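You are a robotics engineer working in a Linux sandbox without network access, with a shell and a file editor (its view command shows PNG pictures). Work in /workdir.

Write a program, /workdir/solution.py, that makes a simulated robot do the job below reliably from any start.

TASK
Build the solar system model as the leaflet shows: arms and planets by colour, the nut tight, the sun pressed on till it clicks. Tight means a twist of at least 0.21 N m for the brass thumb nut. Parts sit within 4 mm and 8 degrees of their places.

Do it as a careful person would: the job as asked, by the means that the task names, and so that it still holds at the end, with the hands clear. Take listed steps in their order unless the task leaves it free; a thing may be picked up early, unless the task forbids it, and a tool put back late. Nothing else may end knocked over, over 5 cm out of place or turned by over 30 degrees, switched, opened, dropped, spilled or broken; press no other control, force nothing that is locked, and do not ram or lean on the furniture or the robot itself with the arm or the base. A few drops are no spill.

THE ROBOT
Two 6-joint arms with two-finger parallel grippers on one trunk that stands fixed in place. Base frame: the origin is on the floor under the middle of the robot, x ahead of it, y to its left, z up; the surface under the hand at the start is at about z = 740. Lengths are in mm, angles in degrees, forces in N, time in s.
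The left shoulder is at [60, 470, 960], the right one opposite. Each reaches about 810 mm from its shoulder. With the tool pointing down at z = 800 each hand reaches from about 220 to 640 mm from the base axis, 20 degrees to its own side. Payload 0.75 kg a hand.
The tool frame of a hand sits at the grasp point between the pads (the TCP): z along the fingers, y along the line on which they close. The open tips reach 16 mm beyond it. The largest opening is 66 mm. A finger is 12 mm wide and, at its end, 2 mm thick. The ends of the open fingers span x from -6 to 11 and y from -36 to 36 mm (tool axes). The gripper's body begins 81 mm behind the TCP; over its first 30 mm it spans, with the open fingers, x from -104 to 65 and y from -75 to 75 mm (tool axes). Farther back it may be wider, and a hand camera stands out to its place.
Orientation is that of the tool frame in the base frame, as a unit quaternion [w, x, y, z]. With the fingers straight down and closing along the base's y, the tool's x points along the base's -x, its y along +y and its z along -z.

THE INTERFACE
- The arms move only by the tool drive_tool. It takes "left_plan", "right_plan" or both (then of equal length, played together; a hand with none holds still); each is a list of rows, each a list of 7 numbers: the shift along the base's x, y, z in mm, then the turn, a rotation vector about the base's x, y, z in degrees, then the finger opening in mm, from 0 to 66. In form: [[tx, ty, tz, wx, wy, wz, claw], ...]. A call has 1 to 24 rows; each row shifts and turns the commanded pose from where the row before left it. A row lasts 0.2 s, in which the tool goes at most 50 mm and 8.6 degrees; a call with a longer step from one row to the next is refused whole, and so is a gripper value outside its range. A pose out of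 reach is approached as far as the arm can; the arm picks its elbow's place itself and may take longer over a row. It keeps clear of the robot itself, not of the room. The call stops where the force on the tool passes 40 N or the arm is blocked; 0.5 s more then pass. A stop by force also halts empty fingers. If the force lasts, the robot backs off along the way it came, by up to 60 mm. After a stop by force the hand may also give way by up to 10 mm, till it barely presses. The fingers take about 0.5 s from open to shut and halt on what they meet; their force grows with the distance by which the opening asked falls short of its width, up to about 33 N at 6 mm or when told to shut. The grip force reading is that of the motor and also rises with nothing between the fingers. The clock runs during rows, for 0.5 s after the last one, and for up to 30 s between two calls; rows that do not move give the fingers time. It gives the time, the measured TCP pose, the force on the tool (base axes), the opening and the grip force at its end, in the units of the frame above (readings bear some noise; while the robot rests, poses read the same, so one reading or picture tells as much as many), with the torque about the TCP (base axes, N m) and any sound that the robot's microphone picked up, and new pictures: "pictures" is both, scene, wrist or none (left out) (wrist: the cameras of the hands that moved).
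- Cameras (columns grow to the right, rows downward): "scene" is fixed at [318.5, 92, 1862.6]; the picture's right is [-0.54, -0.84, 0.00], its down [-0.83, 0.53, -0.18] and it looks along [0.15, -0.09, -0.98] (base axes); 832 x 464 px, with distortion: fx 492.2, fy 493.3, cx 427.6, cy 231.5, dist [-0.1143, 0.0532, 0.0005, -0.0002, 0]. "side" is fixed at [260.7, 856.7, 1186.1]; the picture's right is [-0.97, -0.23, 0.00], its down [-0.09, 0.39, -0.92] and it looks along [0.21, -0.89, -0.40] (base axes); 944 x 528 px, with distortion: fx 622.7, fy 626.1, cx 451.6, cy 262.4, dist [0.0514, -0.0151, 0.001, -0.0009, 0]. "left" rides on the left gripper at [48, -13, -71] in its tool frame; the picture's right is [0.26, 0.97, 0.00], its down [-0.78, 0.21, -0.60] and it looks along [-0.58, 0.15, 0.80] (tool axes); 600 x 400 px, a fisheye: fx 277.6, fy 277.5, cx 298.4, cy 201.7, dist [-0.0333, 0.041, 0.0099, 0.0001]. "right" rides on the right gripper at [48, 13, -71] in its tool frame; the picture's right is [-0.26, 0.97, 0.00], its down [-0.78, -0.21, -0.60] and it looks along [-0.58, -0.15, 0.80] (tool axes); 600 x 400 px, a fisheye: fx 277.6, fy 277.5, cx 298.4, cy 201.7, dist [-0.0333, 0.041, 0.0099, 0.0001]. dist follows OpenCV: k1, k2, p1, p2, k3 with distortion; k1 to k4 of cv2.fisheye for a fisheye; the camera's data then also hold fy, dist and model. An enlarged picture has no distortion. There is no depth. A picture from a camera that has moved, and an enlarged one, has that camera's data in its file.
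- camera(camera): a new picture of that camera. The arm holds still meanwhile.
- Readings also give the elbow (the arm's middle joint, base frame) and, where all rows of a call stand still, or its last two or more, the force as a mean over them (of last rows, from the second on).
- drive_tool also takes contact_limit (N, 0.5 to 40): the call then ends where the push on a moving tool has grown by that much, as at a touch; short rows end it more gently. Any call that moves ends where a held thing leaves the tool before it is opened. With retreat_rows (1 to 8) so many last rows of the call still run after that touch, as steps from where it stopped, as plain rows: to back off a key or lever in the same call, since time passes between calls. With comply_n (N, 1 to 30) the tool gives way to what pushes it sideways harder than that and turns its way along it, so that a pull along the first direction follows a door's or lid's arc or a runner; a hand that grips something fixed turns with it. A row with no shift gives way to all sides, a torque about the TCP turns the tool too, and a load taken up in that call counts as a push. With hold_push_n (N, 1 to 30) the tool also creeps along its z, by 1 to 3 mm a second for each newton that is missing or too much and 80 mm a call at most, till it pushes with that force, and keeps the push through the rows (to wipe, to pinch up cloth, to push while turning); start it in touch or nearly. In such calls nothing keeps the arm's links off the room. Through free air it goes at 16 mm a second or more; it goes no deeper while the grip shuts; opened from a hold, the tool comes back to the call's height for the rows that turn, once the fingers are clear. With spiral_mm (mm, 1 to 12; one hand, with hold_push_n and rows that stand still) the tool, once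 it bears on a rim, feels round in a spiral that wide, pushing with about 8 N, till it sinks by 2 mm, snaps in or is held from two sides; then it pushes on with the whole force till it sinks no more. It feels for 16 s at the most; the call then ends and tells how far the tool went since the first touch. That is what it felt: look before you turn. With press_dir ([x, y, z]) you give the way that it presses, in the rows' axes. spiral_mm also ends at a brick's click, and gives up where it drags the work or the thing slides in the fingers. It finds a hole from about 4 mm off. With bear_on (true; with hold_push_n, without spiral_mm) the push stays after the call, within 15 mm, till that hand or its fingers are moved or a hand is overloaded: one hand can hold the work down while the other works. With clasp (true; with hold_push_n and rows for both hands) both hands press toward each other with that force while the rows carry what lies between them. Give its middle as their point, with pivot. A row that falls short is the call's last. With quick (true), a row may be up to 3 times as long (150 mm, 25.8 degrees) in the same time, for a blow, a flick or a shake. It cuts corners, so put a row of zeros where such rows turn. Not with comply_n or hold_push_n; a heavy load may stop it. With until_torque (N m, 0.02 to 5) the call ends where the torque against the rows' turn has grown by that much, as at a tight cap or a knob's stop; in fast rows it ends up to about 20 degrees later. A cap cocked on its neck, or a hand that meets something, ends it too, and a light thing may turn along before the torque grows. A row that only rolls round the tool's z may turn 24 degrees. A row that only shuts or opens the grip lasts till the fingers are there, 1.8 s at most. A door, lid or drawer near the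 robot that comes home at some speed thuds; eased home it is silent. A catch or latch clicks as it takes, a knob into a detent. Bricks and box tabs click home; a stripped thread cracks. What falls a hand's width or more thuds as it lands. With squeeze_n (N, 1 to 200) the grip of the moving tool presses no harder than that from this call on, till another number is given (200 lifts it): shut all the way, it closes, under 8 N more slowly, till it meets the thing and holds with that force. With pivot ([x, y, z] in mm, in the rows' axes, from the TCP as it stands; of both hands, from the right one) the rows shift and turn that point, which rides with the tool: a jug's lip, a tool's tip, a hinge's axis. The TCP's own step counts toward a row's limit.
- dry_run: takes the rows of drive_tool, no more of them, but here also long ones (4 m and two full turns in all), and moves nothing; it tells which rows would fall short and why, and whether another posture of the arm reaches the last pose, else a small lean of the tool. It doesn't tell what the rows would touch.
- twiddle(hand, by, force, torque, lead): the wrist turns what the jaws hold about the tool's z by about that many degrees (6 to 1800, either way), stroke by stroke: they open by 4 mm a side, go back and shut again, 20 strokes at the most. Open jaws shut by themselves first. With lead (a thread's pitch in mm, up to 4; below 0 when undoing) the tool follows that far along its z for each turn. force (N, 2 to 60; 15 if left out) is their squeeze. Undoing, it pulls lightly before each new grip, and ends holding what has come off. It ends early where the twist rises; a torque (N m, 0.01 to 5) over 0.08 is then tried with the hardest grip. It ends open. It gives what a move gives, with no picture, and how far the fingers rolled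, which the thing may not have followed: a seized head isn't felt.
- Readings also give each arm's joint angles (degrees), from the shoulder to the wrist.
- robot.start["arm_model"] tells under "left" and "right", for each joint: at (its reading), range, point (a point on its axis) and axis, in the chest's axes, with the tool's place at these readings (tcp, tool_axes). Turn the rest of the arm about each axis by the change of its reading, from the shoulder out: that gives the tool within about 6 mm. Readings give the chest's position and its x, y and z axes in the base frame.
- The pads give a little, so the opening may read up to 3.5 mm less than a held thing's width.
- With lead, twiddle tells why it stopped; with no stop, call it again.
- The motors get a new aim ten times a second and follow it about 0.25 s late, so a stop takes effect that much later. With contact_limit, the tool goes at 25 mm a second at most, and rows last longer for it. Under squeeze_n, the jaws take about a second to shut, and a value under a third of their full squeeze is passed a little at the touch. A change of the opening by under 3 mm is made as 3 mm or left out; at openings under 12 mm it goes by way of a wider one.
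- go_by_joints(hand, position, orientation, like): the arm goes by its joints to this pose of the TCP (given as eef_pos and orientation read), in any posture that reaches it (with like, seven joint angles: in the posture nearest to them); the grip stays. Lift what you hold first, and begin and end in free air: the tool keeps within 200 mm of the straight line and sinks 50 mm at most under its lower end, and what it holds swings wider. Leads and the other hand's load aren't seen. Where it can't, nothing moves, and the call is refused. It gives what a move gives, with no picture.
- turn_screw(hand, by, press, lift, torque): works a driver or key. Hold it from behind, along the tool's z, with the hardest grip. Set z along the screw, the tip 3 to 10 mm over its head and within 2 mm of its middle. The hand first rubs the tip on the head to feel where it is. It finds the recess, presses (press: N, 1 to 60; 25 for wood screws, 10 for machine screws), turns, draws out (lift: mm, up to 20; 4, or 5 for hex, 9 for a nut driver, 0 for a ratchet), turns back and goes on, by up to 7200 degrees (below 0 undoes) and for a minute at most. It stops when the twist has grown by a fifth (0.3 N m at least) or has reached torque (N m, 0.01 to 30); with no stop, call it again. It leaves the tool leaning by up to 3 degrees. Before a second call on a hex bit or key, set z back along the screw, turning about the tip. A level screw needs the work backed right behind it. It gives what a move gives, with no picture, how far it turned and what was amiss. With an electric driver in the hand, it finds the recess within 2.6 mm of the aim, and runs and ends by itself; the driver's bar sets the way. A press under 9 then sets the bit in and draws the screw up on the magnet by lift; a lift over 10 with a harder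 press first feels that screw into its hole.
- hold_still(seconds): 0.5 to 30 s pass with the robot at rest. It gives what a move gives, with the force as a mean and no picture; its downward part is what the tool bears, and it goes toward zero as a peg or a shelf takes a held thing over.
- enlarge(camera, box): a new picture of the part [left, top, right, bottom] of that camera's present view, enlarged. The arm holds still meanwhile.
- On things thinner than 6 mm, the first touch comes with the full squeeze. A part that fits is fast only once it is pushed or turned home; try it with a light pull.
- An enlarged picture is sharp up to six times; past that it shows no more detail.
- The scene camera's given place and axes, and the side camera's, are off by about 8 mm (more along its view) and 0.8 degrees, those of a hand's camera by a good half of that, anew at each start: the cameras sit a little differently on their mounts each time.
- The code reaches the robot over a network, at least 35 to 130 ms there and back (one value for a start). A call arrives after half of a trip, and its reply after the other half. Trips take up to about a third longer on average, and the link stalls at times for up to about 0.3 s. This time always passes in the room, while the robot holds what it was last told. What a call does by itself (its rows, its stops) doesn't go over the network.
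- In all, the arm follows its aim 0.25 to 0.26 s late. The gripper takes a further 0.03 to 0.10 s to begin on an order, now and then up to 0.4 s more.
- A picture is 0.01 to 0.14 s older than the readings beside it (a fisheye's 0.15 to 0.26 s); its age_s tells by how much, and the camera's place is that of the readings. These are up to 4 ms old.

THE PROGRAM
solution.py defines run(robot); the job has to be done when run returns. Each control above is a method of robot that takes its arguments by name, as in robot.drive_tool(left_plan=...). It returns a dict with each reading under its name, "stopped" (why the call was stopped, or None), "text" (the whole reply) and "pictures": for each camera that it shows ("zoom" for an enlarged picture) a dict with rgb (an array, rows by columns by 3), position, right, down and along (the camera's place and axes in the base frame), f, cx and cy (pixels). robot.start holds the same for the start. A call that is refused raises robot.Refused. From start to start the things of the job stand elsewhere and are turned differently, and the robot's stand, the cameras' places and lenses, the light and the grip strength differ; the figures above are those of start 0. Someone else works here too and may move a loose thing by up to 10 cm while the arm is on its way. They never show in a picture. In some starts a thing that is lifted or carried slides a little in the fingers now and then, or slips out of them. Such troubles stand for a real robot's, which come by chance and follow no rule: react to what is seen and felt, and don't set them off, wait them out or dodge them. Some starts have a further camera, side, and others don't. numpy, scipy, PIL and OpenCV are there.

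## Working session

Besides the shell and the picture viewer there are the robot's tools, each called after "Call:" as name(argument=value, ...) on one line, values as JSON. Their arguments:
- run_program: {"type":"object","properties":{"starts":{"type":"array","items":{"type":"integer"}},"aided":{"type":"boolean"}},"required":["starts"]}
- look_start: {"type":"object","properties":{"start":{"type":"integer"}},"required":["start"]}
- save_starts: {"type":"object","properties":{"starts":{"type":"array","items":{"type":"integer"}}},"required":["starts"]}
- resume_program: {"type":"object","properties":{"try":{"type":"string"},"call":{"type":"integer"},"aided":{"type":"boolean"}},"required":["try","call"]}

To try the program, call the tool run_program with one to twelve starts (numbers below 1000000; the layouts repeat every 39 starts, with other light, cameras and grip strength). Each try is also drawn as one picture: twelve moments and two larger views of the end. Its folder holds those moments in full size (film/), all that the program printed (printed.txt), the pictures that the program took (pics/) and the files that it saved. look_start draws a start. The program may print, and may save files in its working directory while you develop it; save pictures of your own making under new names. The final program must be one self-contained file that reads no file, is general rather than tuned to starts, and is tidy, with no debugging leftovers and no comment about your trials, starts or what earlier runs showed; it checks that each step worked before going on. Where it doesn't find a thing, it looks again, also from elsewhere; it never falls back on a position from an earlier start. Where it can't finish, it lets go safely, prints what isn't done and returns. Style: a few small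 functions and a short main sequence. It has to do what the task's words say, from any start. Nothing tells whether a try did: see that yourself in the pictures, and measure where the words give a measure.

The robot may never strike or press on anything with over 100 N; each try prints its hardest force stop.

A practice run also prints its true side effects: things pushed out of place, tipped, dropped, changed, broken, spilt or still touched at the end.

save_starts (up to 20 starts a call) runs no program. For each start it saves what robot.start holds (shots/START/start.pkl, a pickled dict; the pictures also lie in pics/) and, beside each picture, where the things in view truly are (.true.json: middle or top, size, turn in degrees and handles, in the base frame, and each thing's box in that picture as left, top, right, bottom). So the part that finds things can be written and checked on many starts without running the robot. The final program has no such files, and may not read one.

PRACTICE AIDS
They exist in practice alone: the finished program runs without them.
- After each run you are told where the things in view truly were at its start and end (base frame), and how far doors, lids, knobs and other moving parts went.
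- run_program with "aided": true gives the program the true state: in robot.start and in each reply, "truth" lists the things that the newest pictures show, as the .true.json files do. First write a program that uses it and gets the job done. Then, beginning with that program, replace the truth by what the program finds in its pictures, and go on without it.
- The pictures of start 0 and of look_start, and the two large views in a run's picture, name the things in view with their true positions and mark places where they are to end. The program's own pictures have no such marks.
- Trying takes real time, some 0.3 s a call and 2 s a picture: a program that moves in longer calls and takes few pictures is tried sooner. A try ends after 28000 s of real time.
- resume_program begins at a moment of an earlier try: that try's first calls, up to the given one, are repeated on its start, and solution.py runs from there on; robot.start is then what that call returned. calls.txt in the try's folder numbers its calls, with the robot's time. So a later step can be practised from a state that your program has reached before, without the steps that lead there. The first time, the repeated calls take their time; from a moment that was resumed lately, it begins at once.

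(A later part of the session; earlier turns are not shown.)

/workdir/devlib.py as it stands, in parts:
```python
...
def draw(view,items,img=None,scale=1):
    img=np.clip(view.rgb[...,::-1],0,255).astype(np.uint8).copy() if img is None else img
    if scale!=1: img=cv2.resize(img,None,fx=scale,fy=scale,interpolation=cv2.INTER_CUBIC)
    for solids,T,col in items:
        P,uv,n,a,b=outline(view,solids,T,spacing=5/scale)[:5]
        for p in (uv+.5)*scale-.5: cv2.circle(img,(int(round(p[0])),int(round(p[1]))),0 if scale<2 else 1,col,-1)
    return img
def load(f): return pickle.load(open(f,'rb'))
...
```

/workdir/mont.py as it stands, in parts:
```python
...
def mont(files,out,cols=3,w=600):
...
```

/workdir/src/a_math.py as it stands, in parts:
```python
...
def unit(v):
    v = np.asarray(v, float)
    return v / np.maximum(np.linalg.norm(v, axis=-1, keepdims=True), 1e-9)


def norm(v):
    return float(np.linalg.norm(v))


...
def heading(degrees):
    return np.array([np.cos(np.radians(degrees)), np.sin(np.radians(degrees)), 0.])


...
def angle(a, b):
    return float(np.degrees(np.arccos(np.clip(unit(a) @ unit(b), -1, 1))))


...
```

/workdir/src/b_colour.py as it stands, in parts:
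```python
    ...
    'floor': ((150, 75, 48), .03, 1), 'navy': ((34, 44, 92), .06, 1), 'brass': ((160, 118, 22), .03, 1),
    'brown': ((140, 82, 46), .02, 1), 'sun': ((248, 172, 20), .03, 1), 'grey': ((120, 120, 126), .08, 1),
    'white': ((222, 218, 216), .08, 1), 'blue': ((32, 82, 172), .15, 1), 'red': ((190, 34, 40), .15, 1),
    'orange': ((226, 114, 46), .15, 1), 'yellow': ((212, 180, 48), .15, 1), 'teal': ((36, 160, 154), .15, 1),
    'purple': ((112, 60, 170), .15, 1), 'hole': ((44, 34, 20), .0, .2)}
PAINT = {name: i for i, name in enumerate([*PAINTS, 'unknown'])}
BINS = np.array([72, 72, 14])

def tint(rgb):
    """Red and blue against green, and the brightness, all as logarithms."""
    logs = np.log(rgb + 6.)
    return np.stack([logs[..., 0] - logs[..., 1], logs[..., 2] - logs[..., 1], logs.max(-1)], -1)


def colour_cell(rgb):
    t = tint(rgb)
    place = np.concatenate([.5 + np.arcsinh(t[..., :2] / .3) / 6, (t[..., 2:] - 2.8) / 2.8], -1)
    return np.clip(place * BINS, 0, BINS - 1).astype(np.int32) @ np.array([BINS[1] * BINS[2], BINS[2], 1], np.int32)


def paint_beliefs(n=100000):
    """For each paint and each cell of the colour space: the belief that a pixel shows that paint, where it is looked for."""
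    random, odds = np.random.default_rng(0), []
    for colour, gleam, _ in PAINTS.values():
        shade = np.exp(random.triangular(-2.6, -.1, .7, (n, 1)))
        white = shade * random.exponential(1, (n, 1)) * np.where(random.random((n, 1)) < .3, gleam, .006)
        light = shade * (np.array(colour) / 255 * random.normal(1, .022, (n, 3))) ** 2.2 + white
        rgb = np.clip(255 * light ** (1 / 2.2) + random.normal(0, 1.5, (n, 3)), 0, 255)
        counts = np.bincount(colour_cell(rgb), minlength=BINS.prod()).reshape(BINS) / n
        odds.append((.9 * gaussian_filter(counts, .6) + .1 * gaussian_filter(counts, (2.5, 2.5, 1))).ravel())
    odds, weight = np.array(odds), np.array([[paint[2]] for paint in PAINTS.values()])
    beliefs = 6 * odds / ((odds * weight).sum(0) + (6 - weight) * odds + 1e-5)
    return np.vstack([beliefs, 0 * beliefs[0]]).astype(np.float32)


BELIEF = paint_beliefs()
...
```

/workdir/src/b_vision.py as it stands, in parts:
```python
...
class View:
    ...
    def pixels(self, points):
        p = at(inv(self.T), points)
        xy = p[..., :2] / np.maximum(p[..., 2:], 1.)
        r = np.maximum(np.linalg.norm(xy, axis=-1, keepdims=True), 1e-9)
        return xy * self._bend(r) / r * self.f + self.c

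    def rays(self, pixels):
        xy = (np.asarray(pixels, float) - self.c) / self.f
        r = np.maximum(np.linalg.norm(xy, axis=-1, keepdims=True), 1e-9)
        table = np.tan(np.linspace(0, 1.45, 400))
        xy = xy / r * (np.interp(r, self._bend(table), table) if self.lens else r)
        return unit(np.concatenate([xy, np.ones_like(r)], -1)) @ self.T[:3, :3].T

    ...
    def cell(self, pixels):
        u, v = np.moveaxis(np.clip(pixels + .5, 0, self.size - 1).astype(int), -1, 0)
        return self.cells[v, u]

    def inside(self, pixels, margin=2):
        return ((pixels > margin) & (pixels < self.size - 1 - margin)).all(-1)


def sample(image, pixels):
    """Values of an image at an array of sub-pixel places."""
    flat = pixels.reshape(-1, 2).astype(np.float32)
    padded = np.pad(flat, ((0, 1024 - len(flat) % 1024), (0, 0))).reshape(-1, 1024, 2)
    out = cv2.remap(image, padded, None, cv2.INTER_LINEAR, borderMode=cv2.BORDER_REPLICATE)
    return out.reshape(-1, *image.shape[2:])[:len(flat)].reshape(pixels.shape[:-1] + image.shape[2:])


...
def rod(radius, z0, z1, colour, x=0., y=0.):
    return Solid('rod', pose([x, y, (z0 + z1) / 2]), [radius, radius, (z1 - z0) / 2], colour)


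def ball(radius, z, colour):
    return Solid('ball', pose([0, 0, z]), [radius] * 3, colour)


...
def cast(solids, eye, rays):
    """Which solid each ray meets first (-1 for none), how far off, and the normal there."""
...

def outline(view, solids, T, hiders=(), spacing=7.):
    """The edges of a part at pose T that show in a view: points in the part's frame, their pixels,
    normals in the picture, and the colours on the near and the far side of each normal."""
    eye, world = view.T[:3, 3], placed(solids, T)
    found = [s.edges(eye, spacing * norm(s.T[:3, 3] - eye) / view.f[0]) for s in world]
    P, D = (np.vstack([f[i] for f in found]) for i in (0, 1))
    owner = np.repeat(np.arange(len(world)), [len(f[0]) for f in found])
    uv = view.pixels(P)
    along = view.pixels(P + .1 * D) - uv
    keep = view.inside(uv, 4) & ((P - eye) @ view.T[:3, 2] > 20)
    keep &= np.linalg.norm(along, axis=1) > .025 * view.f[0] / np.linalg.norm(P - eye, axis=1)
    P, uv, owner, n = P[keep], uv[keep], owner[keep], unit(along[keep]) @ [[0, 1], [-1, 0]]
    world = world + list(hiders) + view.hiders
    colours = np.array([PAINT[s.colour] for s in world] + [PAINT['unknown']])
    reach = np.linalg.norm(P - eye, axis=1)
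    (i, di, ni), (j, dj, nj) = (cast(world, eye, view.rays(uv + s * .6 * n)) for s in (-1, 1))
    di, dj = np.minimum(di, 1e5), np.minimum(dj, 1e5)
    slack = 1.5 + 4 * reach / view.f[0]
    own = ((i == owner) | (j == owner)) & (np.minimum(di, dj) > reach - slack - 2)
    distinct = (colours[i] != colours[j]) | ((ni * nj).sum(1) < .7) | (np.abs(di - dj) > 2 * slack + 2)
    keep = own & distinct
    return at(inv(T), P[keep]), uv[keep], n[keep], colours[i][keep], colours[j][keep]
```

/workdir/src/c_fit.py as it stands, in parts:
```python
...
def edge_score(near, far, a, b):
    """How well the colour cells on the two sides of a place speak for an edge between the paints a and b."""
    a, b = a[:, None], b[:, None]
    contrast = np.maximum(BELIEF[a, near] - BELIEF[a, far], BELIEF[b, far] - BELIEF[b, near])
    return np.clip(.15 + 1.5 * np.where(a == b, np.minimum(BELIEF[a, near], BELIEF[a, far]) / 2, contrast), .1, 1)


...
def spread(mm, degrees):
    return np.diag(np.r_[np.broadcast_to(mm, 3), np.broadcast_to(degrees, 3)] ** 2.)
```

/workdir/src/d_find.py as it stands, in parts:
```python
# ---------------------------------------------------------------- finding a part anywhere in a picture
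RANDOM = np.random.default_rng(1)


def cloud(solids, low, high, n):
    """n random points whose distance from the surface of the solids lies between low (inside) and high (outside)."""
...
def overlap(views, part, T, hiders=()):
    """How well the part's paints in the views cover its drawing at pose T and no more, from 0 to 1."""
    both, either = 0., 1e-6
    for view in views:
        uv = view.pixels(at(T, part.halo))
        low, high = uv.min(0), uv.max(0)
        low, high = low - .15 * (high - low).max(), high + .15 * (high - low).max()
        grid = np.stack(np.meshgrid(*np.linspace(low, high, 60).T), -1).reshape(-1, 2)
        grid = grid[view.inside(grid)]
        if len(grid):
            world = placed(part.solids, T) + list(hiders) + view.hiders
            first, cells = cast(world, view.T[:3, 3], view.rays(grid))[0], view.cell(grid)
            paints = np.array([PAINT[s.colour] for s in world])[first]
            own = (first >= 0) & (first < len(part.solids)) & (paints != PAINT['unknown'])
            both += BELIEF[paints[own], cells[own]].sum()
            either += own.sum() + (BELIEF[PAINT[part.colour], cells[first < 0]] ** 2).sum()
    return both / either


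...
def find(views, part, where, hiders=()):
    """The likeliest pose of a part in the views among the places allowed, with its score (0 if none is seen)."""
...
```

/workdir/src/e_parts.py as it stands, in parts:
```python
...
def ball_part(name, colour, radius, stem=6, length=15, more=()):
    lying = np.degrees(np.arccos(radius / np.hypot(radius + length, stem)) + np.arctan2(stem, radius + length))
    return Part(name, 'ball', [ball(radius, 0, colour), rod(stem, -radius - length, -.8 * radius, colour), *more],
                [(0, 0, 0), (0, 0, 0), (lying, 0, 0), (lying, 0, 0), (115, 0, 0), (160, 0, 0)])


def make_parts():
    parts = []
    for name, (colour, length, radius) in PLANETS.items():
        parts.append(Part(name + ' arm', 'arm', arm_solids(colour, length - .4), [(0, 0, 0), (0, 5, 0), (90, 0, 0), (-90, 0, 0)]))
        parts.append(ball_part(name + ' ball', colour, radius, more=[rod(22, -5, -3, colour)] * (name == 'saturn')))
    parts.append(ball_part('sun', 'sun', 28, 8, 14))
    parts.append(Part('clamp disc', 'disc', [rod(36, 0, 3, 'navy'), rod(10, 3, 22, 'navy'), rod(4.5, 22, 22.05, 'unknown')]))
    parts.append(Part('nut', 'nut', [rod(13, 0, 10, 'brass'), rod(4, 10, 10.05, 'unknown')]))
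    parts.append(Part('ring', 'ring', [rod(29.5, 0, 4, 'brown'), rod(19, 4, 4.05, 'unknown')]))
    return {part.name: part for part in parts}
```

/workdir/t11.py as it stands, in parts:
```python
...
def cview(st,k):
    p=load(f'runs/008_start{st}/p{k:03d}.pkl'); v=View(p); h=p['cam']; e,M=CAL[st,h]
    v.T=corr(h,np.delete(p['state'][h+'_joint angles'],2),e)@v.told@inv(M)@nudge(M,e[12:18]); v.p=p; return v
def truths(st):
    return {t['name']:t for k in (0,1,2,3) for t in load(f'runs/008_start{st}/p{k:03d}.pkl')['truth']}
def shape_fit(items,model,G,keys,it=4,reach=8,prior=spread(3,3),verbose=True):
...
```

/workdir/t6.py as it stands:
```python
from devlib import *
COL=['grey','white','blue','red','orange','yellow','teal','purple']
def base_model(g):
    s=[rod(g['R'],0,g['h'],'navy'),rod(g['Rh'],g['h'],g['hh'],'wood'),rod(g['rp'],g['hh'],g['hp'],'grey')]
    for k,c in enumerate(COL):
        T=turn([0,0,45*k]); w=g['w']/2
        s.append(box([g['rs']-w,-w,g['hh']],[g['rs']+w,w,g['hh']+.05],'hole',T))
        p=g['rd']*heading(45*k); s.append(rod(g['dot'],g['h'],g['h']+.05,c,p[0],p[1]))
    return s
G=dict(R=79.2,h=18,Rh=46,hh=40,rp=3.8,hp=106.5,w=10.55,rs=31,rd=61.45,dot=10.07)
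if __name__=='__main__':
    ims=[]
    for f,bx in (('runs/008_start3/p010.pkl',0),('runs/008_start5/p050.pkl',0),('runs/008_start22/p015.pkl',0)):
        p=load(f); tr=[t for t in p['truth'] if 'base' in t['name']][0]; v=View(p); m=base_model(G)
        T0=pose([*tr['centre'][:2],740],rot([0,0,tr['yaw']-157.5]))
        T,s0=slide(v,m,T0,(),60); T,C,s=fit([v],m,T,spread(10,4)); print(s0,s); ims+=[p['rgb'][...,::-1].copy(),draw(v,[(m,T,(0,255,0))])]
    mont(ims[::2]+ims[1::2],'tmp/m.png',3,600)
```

View /workdir/tmp/m.png

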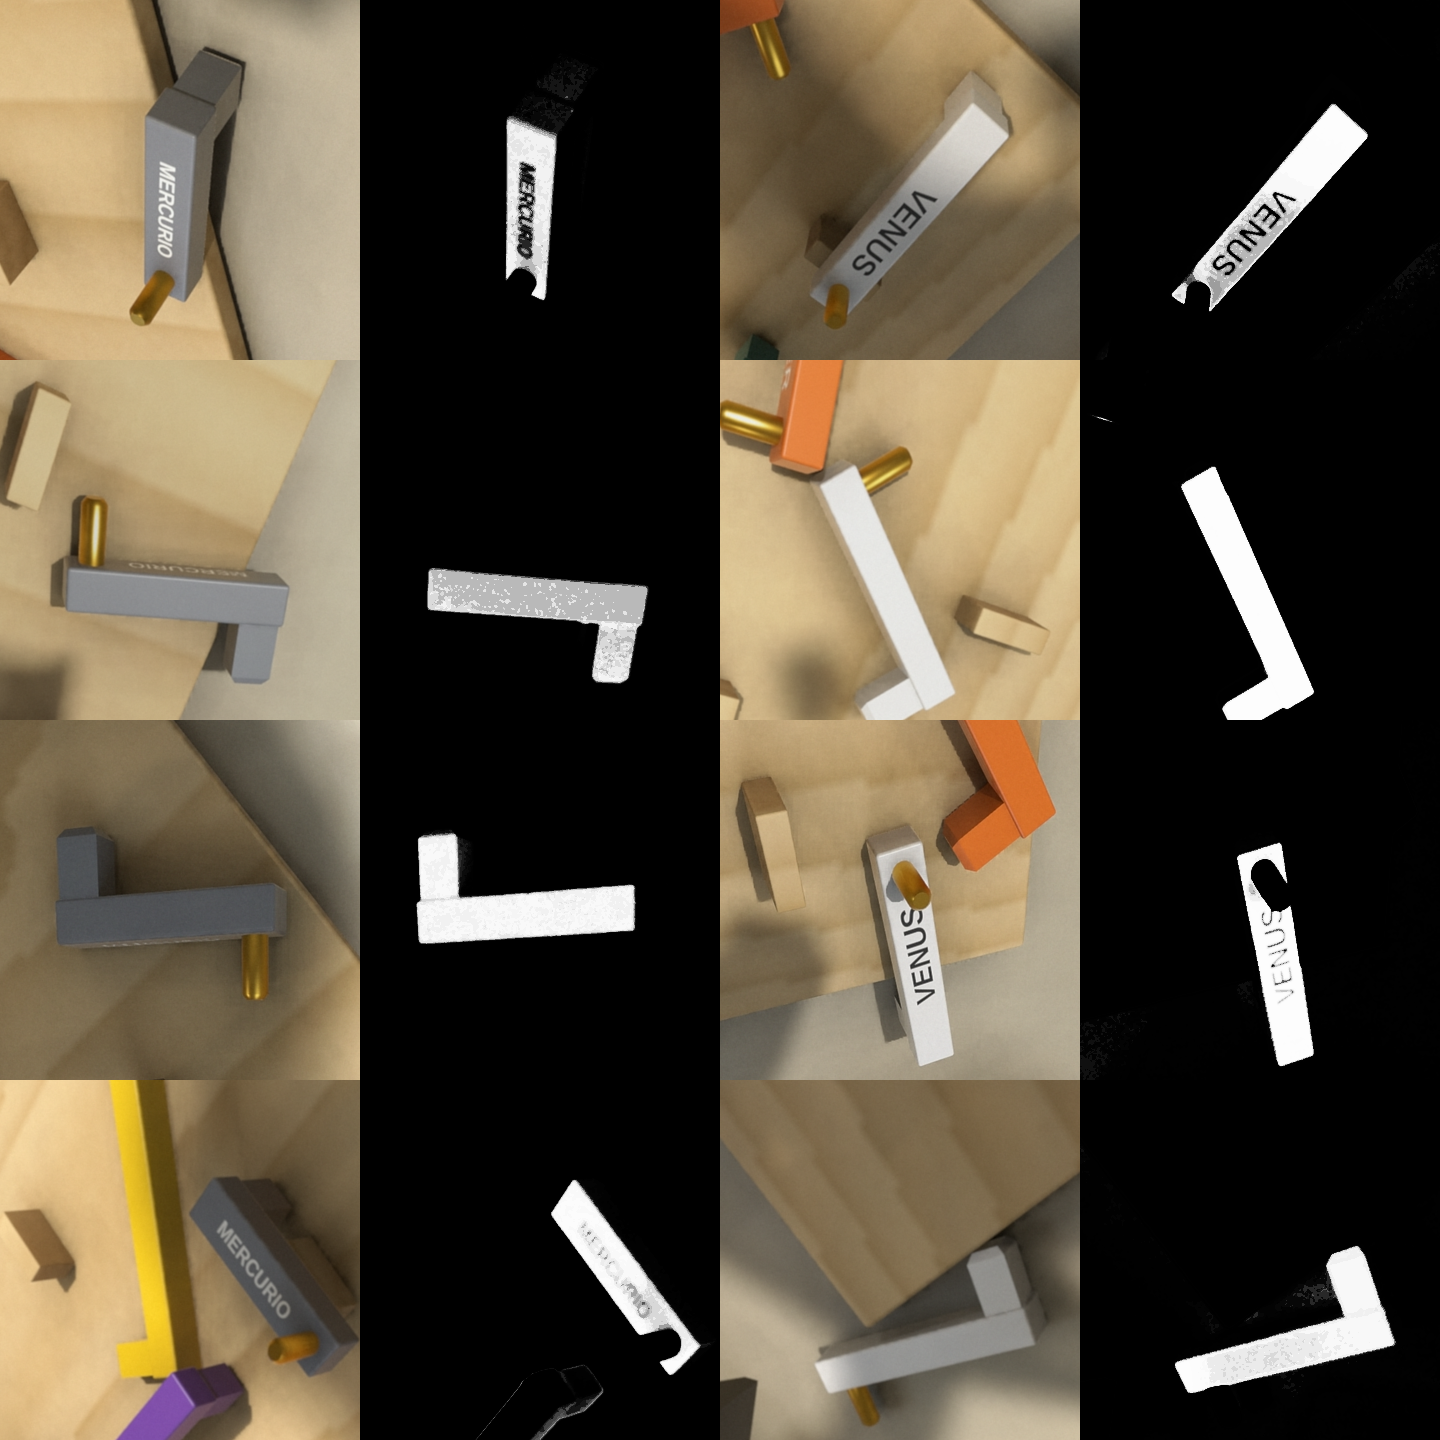

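```bash
cd /workdir && python3 - <<'E'
s=open('src/b_colour.py').read()
s=s.replace("np.where(random.random((n, 1)) < .3, gleam, .006)","RANDOM.choice([.006, gleam, 4 * gleam], (n, 1), p=[.67, .25, .08])").replace("    random, odds = np.random.default_rng(0), []\n","    odds = []\n").replace("random.","RANDOM.").replace("BINS = np.array([72, 72, 14])","UNKNOWN = PAINT['unknown']\nBINS = np.array([72, 72, 14])\nRANDOM = np.random.default_rng(0)").replace("np.RANDOM.default","np.random.default")
s=s.replace("'grey': ((120, 120, 126), .08, 1)","'grey': ((120, 120, 126), .15, 1)")
open('src/b_colour.py','w').write(s)
s=open('src/b_vision.py').read()
s=s.replace('''def outline(''','''def paints_seen(solids, first, normals):
    """The paints that rays meet. Grey and white take the colour of the light from the table where they do not face up."""
    paints = np.array([PAINT[s.colour] for s in solids] + [UNKNOWN])[first]
    return np.where(np.isin(paints, (PAINT['grey'], PAINT['white'])) & (normals[:, 2] < .45), UNKNOWN, paints)


def outline(''').replace("    colours = np.array([PAINT[s.colour] for s in world] + [PAINT['unknown']])\n","").replace("distinct = (colours[i] != colours[j]) |","a, b = paints_seen(world, i, ni), paints_seen(world, j, nj)\n    colours = np.array([s.colour for s in world] + [''])\n    differ = (colours[i] != colours[j]) |").replace("keep = own & distinct","keep = own & differ").replace("colours[i][keep], colours[j][keep]","a[keep], b[keep]")
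open('src/b_vision.py','w').write(s)
s=open('src/c_fit.py').read()
s=s.replace("    return np.clip(.15 + 1.5 * np.where(a == b, np.minimum(BELIEF[a, near], BELIEF[a, far]) / 2, contrast), .1, 1)","    crease = np.where(a == UNKNOWN, .6, np.minimum(BELIEF[a, near], BELIEF[a, far]))\n    return np.clip(.15 + np.where(a == b, .75 * crease, 1.5 * contrast), .1, 1)")
open('src/c_fit.py','w').write(s)
s=open('src/d_find.py').read()
s=s.replace("RANDOM = np.random.default_rng(1)\n\n\n","").replace('''            first, cells = cast(world, view.T[:3, 3], view.rays(grid))[0], view.cell(grid)
            paints = np.array([PAINT[s.colour] for s in world])[first]
            own = (first >= 0) & (first < len(part.solids)) & (paints != PAINT['unknown'])
''','''            first, _, normals = cast(world, view.T[:3, 3], view.rays(grid))
            paints, cells = paints_seen(world, first, normals), view.cell(grid)
            own = (first < len(part.solids)) & (paints != UNKNOWN)
''')
open('src/d_find.py','w').write(s)
E
time ./py t11.py; cat > t14.py <<'E'
from t11 import *
import t11
parts=make_parts(); VS={st:[cview(st,k) for k in range(68,80)] for st in (3,5,22,27)}
def vis(st,c,r=25):
    o=[]
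    for v in VS[st]:
        uv=v.pixels(c+r*np.vstack([np.eye(3),-np.eye(3)]))
        if v.inside(uv).all() and (c-v.T[:3,3])@v.T[:3,2]>50 and BELIEF[PAINT['black']][v.cell(uv)].max()<.5: o.append(v)
    return o
ims=[]; GS={}
for n,P in parts.items():
    if P.kind=='arm': continue
    items=[]
    for st in VS:
        tr=truths(st); T=load(f'tmp/survey{st}.pkl').get(n)
        if n in tr: c=np.array(tr[n]['centre']); w=lambda p:np.linalg.norm(p[:,:2]-c[:2],axis=1)<50
        else: w=lambda p:(p[:,1]<(-350 if n!='sun' else 0))&(p[:,1]>-620)&(p[:,0]>280)&(p[:,0]<700)
        T,s=find(VS[st],P,w)
        if T is None: continue
        vs=vis(st,T[:3,3],P.solids[0].half[0])
        if len(vs)<2: continue
        if n not in ('sun','saturn ball') or angle(T[:3,2],Z)<30 or n=='saturn ball' and tr[n]['tilt']==0: T[:3,:3]=np.eye(3); pr=spread(3,.05)
        else: pr=spread(3,8)
        items.append([vs,T,st,pr])
    c=P.colour; r=P.solids[0].half[0]
    if n=='saturn ball': g=dict(r=r,rs=6,l=r+15,R=22,z0=-5,z1=-3); model=lambda g,I:[ball(g['r'],0,c),rod(g['rs'],-g['l'],-.8*r,c),rod(g['R'],g['z0'],g['z1'],c)]
    elif P.kind=='ball': g=dict(r=r,rs=P.solids[1].half[0],l=r+15); model=lambda g,I:[ball(g['r'],0,c),rod(g['rs'],-g['l'],-.8*r,c)]
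    elif P.kind=='disc': g=dict(R=38,t=3,rb=10,h=22,rh=4.5); model=lambda g,I:[rod(g['R'],0,g['t'],c),rod(g['rb'],g['t'],g['h'],c),rod(g['rh'],g['h'],g['h']+.05,'unknown')]
    elif P.kind=='nut': g=dict(R=13,h=10,rh=4); model=lambda g,I:[rod(g['R'],0,g['h'],c),rod(g['rh'],g['h'],g['h']+.05,'unknown')]
    else: g=dict(R=29.5,h=4,rh=19); model=lambda g,I:[rod(g['R'],0,g['h'],c),rod(g['rh'],g['h'],g['h']+.05,'unknown')]
    print(n,[len(I[0]) for I in items],end=' ')
    g=shape_fit(items,model,g,list(g),it=8,reach=10); print('   z',[round(I[1][2,3],1) for I in items],[round(angle(I[1][:3,2],Z)) for I in items])
    if n in ('saturn ball','sun','clamp disc','nut','ring','jupiter ball'):
      for I in items[:4:2]:
        v=min(I[0],key=lambda v:norm(v.T[:3,3]-I[1][:3,3])/v.f[0]*(.4+abs(unit(v.T[:3,3]-I[1][:3,3])[2])**3)); im=draw(v,[(model(g,I),I[1],(0,255,0))],scale=2); u=(v.pixels(I[1][:3,3])*2).astype(int); w=int(2*v.f[0]/norm(v.T[:3,3]-I[1][:3,3])*(r+22))
        im=cv2.copyMakeBorder(im,w,w,w,w,0); ims.append(im[u[1]:u[1]+2*w,u[0]:u[0]+2*w])
mont(ims,'tmp/m.png',4,400)
E
time ./py t14.py | sed 's/np.float64//g'
```

```text
3 mer 0.52 t6/6 [ 2.8 -0.  -2.5]; ven 0.52 t2/0 [ 3.7 -1.4 -3.9]; ear 0.68 t91/90 [ 1.9  1.  -0.2]; mar 0.34 t168/0 [  8.2   7.6 -14.5]; jup 0.71 t89/90 [ 2.7 -0.5 -1.8]; sat 0.45 t92/90 [ 3.2  0.6 -2.1]; ura 0.54 t0/0 [ 2.9 -1.7 -2.4]; nep 0.57 t96/90 [ 2.6  1.1 -1.7]
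5 mer 0.48 t89/90 [ 0.8 -0.2 -2.4]; ven 0.60 t90/90 [ 0.1  0.1 -1.9]; ear 0.67 t167/0 [ 1.8 -0.5 -3.6]; mar 0.42 t89/90 [-0.1 -0.3 -1.8]; jup 0.55 t90/89 [ 0.3  0.3 -3.2]; sat 0.46 t81/81 [ 0.7  0.6 -3.2]; ura 0.55 t86/90 [ 0.3  0.1 -1.3]; nep 0.56 t1/0 [ 0.6 -0.2 -1.8]
22 mer 0.42 t90/90 [ 1.8  0.3 -1.7]; ven 0.59 t5/5 [ 2.6 -0.9 -2.7]; ear 0.49 t91/90 [ 0.9  1.  -1.2]; mar 0.75 t13/12 [ 0.3 -1.2 -1. ]; jup 0.50 t90/90 [ 2.9 -1.7 -3. ]; sat 0.50 t2/2 [ 2.6  1.3 -2.6]; ura 0.50 t3/2 [ 3.2 -1.8 -4.1]; nep 0.27 t80/82 [ 1.2 -0.8 -1.7]
27 mer 0.20 t1/0 [-11.1  -1.7  -1.6]; ven 0.48 t88/90 [-1.6 -0.6 -2.4]; ear 0.42 t90/90 [-1.  -0.9 -1.8]; mar 0.32 t85/90 [-0.7 -0.1 -1.6]; jup 0.63 t2/0 [-2.1 -1.  -0.5]; sat 0.39 t89/90 [-1.9 -1.1 -2.4]; ura 0.50 t86/90 [-0.8 -0.1 -2.4]; nep 0.44 t0/0 [-1.1 -0.8 -2.2]
{'w': 5.87, 'h': 9.67, 'heel': 5.77, 'pw': 5.0, 'pl': 15.19, 'pr': 2.83, 'ph': 13.45, 'px': 5.79, 'dl': -0.46} 0.634 0.454
mercury ball [7, 8, 3, 6] {'r': 8.74, 'rs': 6.14, 'l': 24.6} 0.361 0.182
   z [(773.2), (779.6), (774.6), (773.4)] [0, 0, 0, 0]
venus ball [5, 8, 4, 4] {'r': 11.96, 'rs': 6.45, 'l': 27.16} 0.509 0.482
   z [(776.7), (777.2), (777.4), (776.5)] [0, 0, 0, 0]
earth ball [5, 2, 5] {'r': 12.03, 'rs': 6.14, 'l': 27.78} 0.621 0.593
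   z [(776.8), (779.2), (776.9)] [0, 0, 0]
mars ball [4, 3, 3, 3] {'r': 10.11, 'rs': 6.3, 'l': 25.37} 0.12 0.085
   z [(765.1), (756.6), (774.7), (775.0)] [0, 0, 0, 0]
jupiter ball [2, 2, 2] {'r': 22.03, 'rs': 6.4, 'l': 38.65} 0.433 0.334
   z [(789.3), (789.1), (788.8)] [0, 0, 0]
saturn ball [4, 2, 4, 4] {'r': 18.34, 'rs': 6.43, 'l': 33.64, 'R': 20.75, 'z0': -3.64, 'z1': -3.37} 0.34 0.283
   z [(760.7), (770.1), (784.1), (759.9)] [73, 0, 0, 146]
uranus ball [5, 2, 4, 4] {'r': 15.64, 'rs': 6.09, 'l': 31.46} 0.753 0.711
   z [(780.3), (781.3), (781.0), (780.5)] [0, 0, 0, 0]
neptune ball [] 
real	0m20.500s
user	0m20.127s
sys	0m0.400s
numpy/_core/fromnumeric.py:3860: RuntimeWarning: Mean of empty slice.
  return _methods._mean(a, axis=axis, dtype=dtype,
numpy/_core/_methods.py:144: RuntimeWarning: invalid value encountered in scalar divide
  ret = ret.dtype.type(ret / rcount)
Traceback (most recent call last):
  File "/workdir/t14.py", line 32, in <module>
    g=shape_fit(items,model,g,list(g),it=8,reach=10); print('   z',[round(I[1][2,3],1) for I in items],[round(angle(I[1][:3,2],Z)) for I in items])
  File "/workdir/t11.py", line 34, in shape_fit
    if verbose: print({k:round(float(G[k]),2) for k in keys},np.round(np.mean(sh),3),np.round(np.min(sh),3))
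                                                                                              ~~~~~~^^^^
ValueError: zero-size array to reduction operation minimum which has no identity

real	0m54.014s
user	0m52.944s
sys	0m1.215s
```

View /workdir/tmp/m.png

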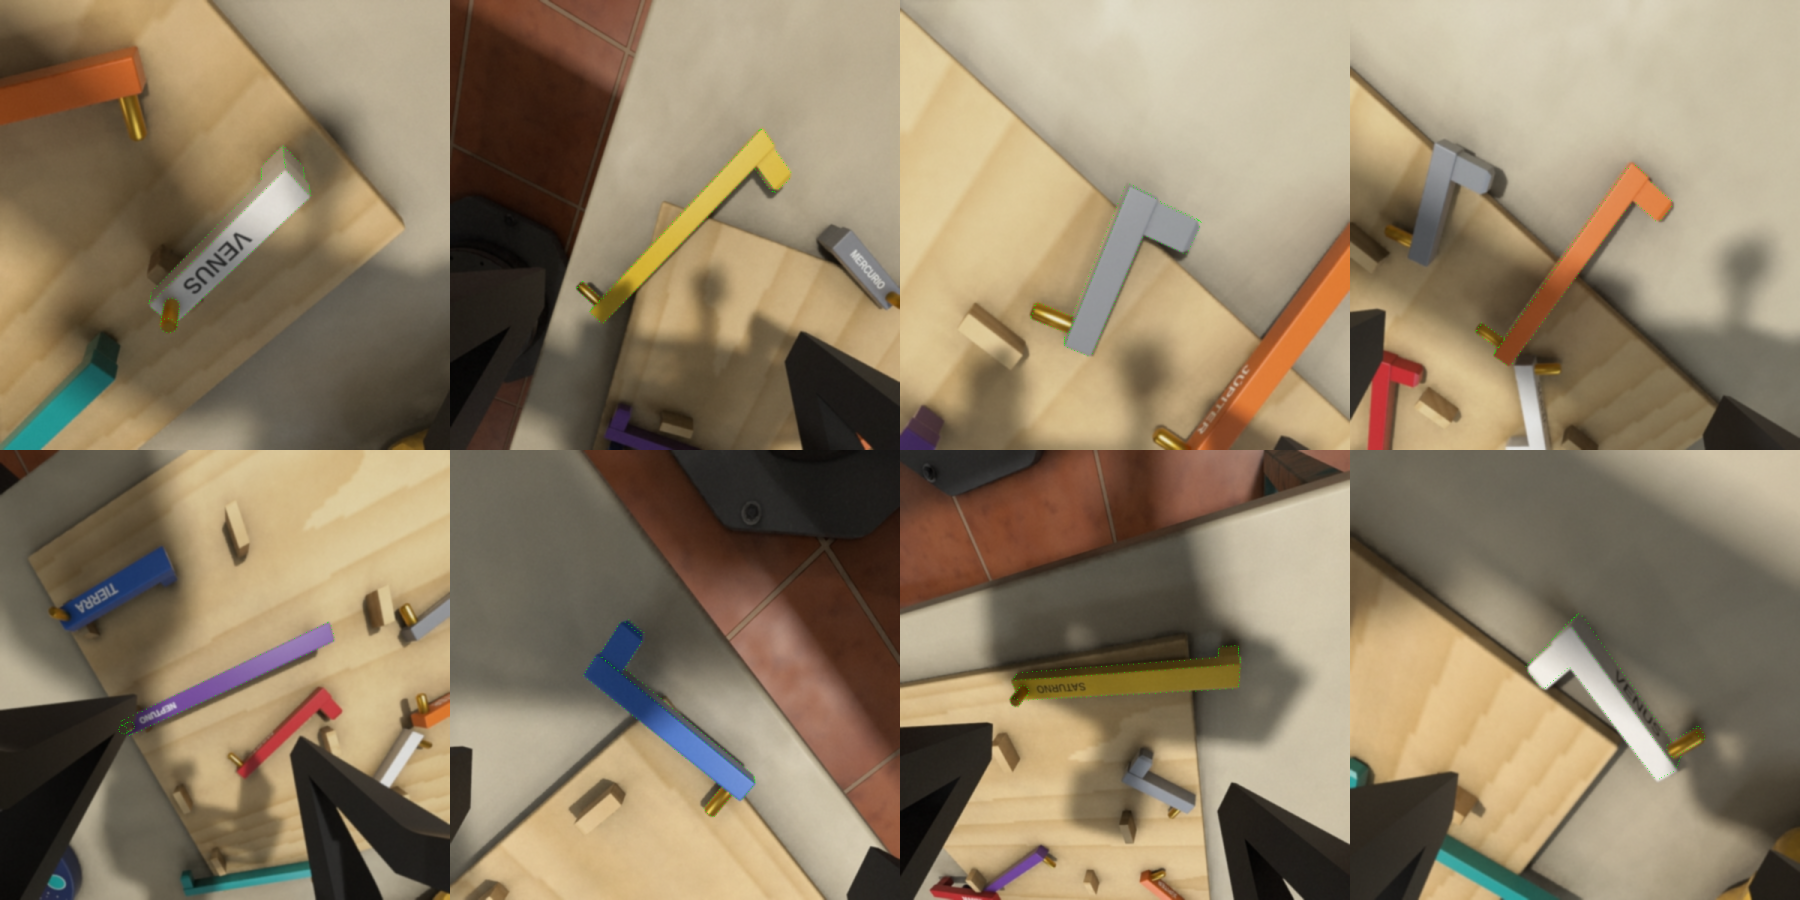

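```bash
cd /workdir && cat > t15.py <<'E'
from t11 import *
parts=make_parts(); S={}
for st in (3,5,22,27):
    tr=truths(st); sv=load(f'tmp/survey{st}.pkl'); VS=[cview(st,k) for k in range(68,80)]
    for n,P in parts.items():
        if P.kind!='ball': continue
        r=P.solids[0].half[0]
        if n in tr: c=np.array(tr[n]['centre'])+[0,0,7.5 if tr[n]['tilt']==0 else -5]
        else:
            T,s=find(VS,P,lambda p:(p[:,1]<0)&(p[:,1]>-620)&(p[:,0]>280)&(p[:,0]<700)); c=T[:3,3]; print(n,s,c)
        for v in VS:
            if (c-v.T[:3,3])@v.T[:3,2]<50: continue
            d=RANDOM.normal(size=(300,3)); uv=v.pixels(c+unit(d)*r*.8); 
            if not v.inside(uv).all(): continue
            px=sample(v.rgb,uv)*np.exp(-np.insert(v.cast,1,0))
            if np.median(px.max(1))>55: S.setdefault(n,[]).append(px)
    for i,n in enumerate(PLANETS):
        t=tr[n+' arm']; c=np.array(t['centre'])+[0,0,5]; 
        for v in [cview(st,28+2*i+k) for k in (0,1)]:
            uv=v.pixels(c+RANDOM.uniform(-2,2,(100,3))+RANDOM.uniform(-.3,.3,(100,1))*t['size'][0]*heading(t['yaw'])); S.setdefault(n+' arm',[]).append(sample(v.rgb,uv)*np.exp(-np.insert(v.cast,1,0)))
for n in sorted(S):
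    px=np.vstack(S[n]); t=tint(px); hi=px[(t[:,2]>np.percentile(t[:,2],55))&(t[:,2]<np.percentile(t[:,2],85))]
    print('%-13s'%n,np.median(hi,0).round(),'tint',np.percentile(t[:,:2],[15,50,85],axis=0).T.ravel(),'belief %.2f'%BELIEF[PAINT[parts[n].colour],colour_cell(px)].mean())
E
./py t15.py
```

```text
neptune ball 0.6429025319456825 [ 394.56 -180.98  779.46]
sun 0.4403027056391151 [ 641.63 -103.35  766.69]
neptune ball 0.6903076816154176 [ 370.71 -149.57  768.64]
sun 0.41270335048854356 [ 628.3  -199.81  778.29]
neptune ball 0.65460550043639 [ 413.03 -198.42  769.76]
sun 0.5702911209788705 [ 603.35 -170.05  767.29]
neptune ball 0.6664511770026079 [ 308.9  -176.29  767.59]
sun 0.35072497765948357 [ 628.02 -261.07  767.  ]
earth arm     [ 66. 108. 180.] tint [-0.5  -0.44 -0.28  0.41  0.54  0.58] belief 0.97
earth ball    [ 47.  87. 154.] tint [-0.62 -0.45 -0.23  0.04  0.49  0.59] belief 0.78
jupiter arm   [227. 128.  64.] tint [ 0.48  0.56  0.63 -0.67 -0.55 -0.4 ] belief 0.88
jupiter ball  [196. 123.  55.] tint [ 0.13  0.44  0.52 -0.84 -0.57 -0.21] belief 0.50
mars arm      [194.  56.  60.] tint [0.5  1.11 1.25 0.   0.05 0.07] belief 0.96
mars ball     [173.  56.  40.] tint [ 0.76  0.98  1.11 -0.37 -0.29 -0.16] belief 0.15
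mercury arm   [174. 172. 174.] tint [-0.    0.01  0.01  0.    0.02  0.03] belief 0.74
mercury ball  [132. 127. 121.] tint [ 0.02  0.05  0.09 -0.11 -0.05 -0.02] belief 0.20
neptune arm   [131.  97. 168.] tint [0.17 0.3  0.39 0.31 0.54 0.68] belief 0.94
neptune ball  [ 96.  74. 163.] tint [0.16 0.23 0.27 0.5  0.67 0.82] belief 0.95
saturn arm    [216. 192.  82.] tint [ 0.1   0.18  0.2  -1.25 -1.08 -0.61] belief 0.87
saturn ball   [188. 154.  48.] tint [ 0.17  0.2   0.25 -1.15 -1.02 -0.75] belief 0.70
sun           [206. 147.  22.] tint [ 0.28  0.33  0.4  -1.92 -1.47 -0.99] belief 0.85
uranus arm    [ 52. 167. 167.] tint [-1.12 -0.93 -0.72 -0.01  0.01  0.02] belief 0.99
uranus ball   [ 68. 164. 160.] tint [-0.97 -0.77 -0.52 -0.07 -0.03  0.  ] belief 0.99
venus arm     [228. 225. 222.] tint [ 0.    0.01  0.02 -0.01 -0.01  0.  ] belief 0.85
venus ball    [195. 188. 183.] tint [ 0.01  0.04  0.08 -0.11 -0.04  0.  ] belief 0.58
```

```bash
cd /workdir && python3 - <<'E'
s=open('src/b_colour.py').read()
s=s.replace("'sun': ((248, 172, 20), .03, 1)","'sun': ((236, 168, 20), .03, 1)").replace("'hole': ((44, 34, 20), .0, .2)}","'hole': ((44, 34, 20), .0, .2), 'stone': ((134, 131, 128), .1, .3),\n    'rust': ((178, 54, 38), .1, .5), 'amber': ((208, 126, 50), .05, .5), 'gold': ((200, 164, 44), .08, .5)}")
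s=s.replace("BINS = np.array","PALE = [PAINT[name] for name in ('grey', 'white', 'stone')]\nBINS = np.array")
open('src/b_colour.py','w').write(s)
s=open('src/b_vision.py').read()
s=s.replace("(PAINT['grey'], PAINT['white'])","PALE")
open('src/b_vision.py','w').write(s)
s=open('src/e_parts.py').read()
s=s.replace("""        parts.append(ball_part(name + ' ball', colour, radius, more=[rod(22, -5, -3, colour)] * (name == 'saturn')))""","""        colour = dict(grey='stone', red='rust', orange='amber', yellow='gold').get(colour, colour)
        parts.append(ball_part(name + ' ball', colour, radius, more=[rod(21.5, -3, -1, colour)] * (name == 'saturn')))""")
open('src/e_parts.py','w').write(s)
s=open('t14.py').read()
s=s.replace("(p[:,1]<(-350 if n!='sun' else 0))","(p[:,1]<(-350 if P.kind!='ball' else -80))").replace("n not in ('sun','saturn ball') or angle(T[:3,2],Z)<30 or n=='saturn ball' and tr[n]['tilt']==0","n not in ('sun','saturn ball') or n=='saturn ball' and tr[n]['tilt']==0").replace("R=22,z0=-5,z1=-3","R=21.5,z0=-3,z1=-1").replace("if P.kind=='arm': continue","if P.kind=='arm' or n[:4] in ('venu','eart','uran'): continue")
open('t14.py','w').write(s)
E
time ./py t14.py | sed 's/np.float64//g'
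```

```text
mercury ball [7, 5, 3, 6] {'r': 8.74, 'rs': 6.15, 'l': 24.71} 0.47 0.43
   z [(773.3), (774.3), (774.6), (773.5)] [0, 0, 0, 0]
mars ball [4, 4, 3, 2] {'r': 10.1, 'rs': 6.24, 'l': 25.63} 0.648 0.532
   z [(765.1), (775.9), (766.3), (775.7)] [0, 0, 0, 0]
jupiter ball [2, 2, 2] {'r': 22.39, 'rs': 6.33, 'l': 37.72} 0.586 0.55
   z [(790.1), (788.3), (786.7)] [0, 0, 0]
saturn ball [4, 2, 4, 4] {'r': 18.46, 'rs': 6.53, 'l': 32.88, 'R': 20.55, 'z0': -5.89, 'z1': -1.51} 0.395 0.323
   z [(760.9), (771.1), (784.0), (760.5)] [24, 0, 0, 145]
neptune ball [3, 3, 5, 2] {'r': 15.07, 'rs': 6.28, 'l': 30.51} 0.774 0.754
   z [(780.7), (769.6), (770.7), (770.4)] [0, 0, 0, 0]
sun [3, 2] {'r': 27.5, 'rs': 7.96, 'l': 42.98} 0.738 0.692
   z [(769.3), (768.3)] [71, 44]
clamp disc [5, 2, 4] {'R': 39.23, 't': -0.38, 'rb': 10.83, 'h': 18.39, 'rh': 4.26} 0.506 0.074
   z [(753.0), (738.7), (752.6)] [0, 0, 0]
nut [2, 2, 2] {'R': 14.68, 'h': 10.14, 'rh': 4.06} 0.588 0.395
   z [(751.9), (753.7), (752.5)] [0, 0, 0]
ring [7, 4, 4, 4] {'R': 28.89, 'h': 3.88, 'rh': 19.44} 0.665 0.635
   z [(761.8), (762.6), (762.8), (761.6)] [0, 0, 0, 0]
real	1m2.007s
user	1m0.731s
sys	0m1.439s
```

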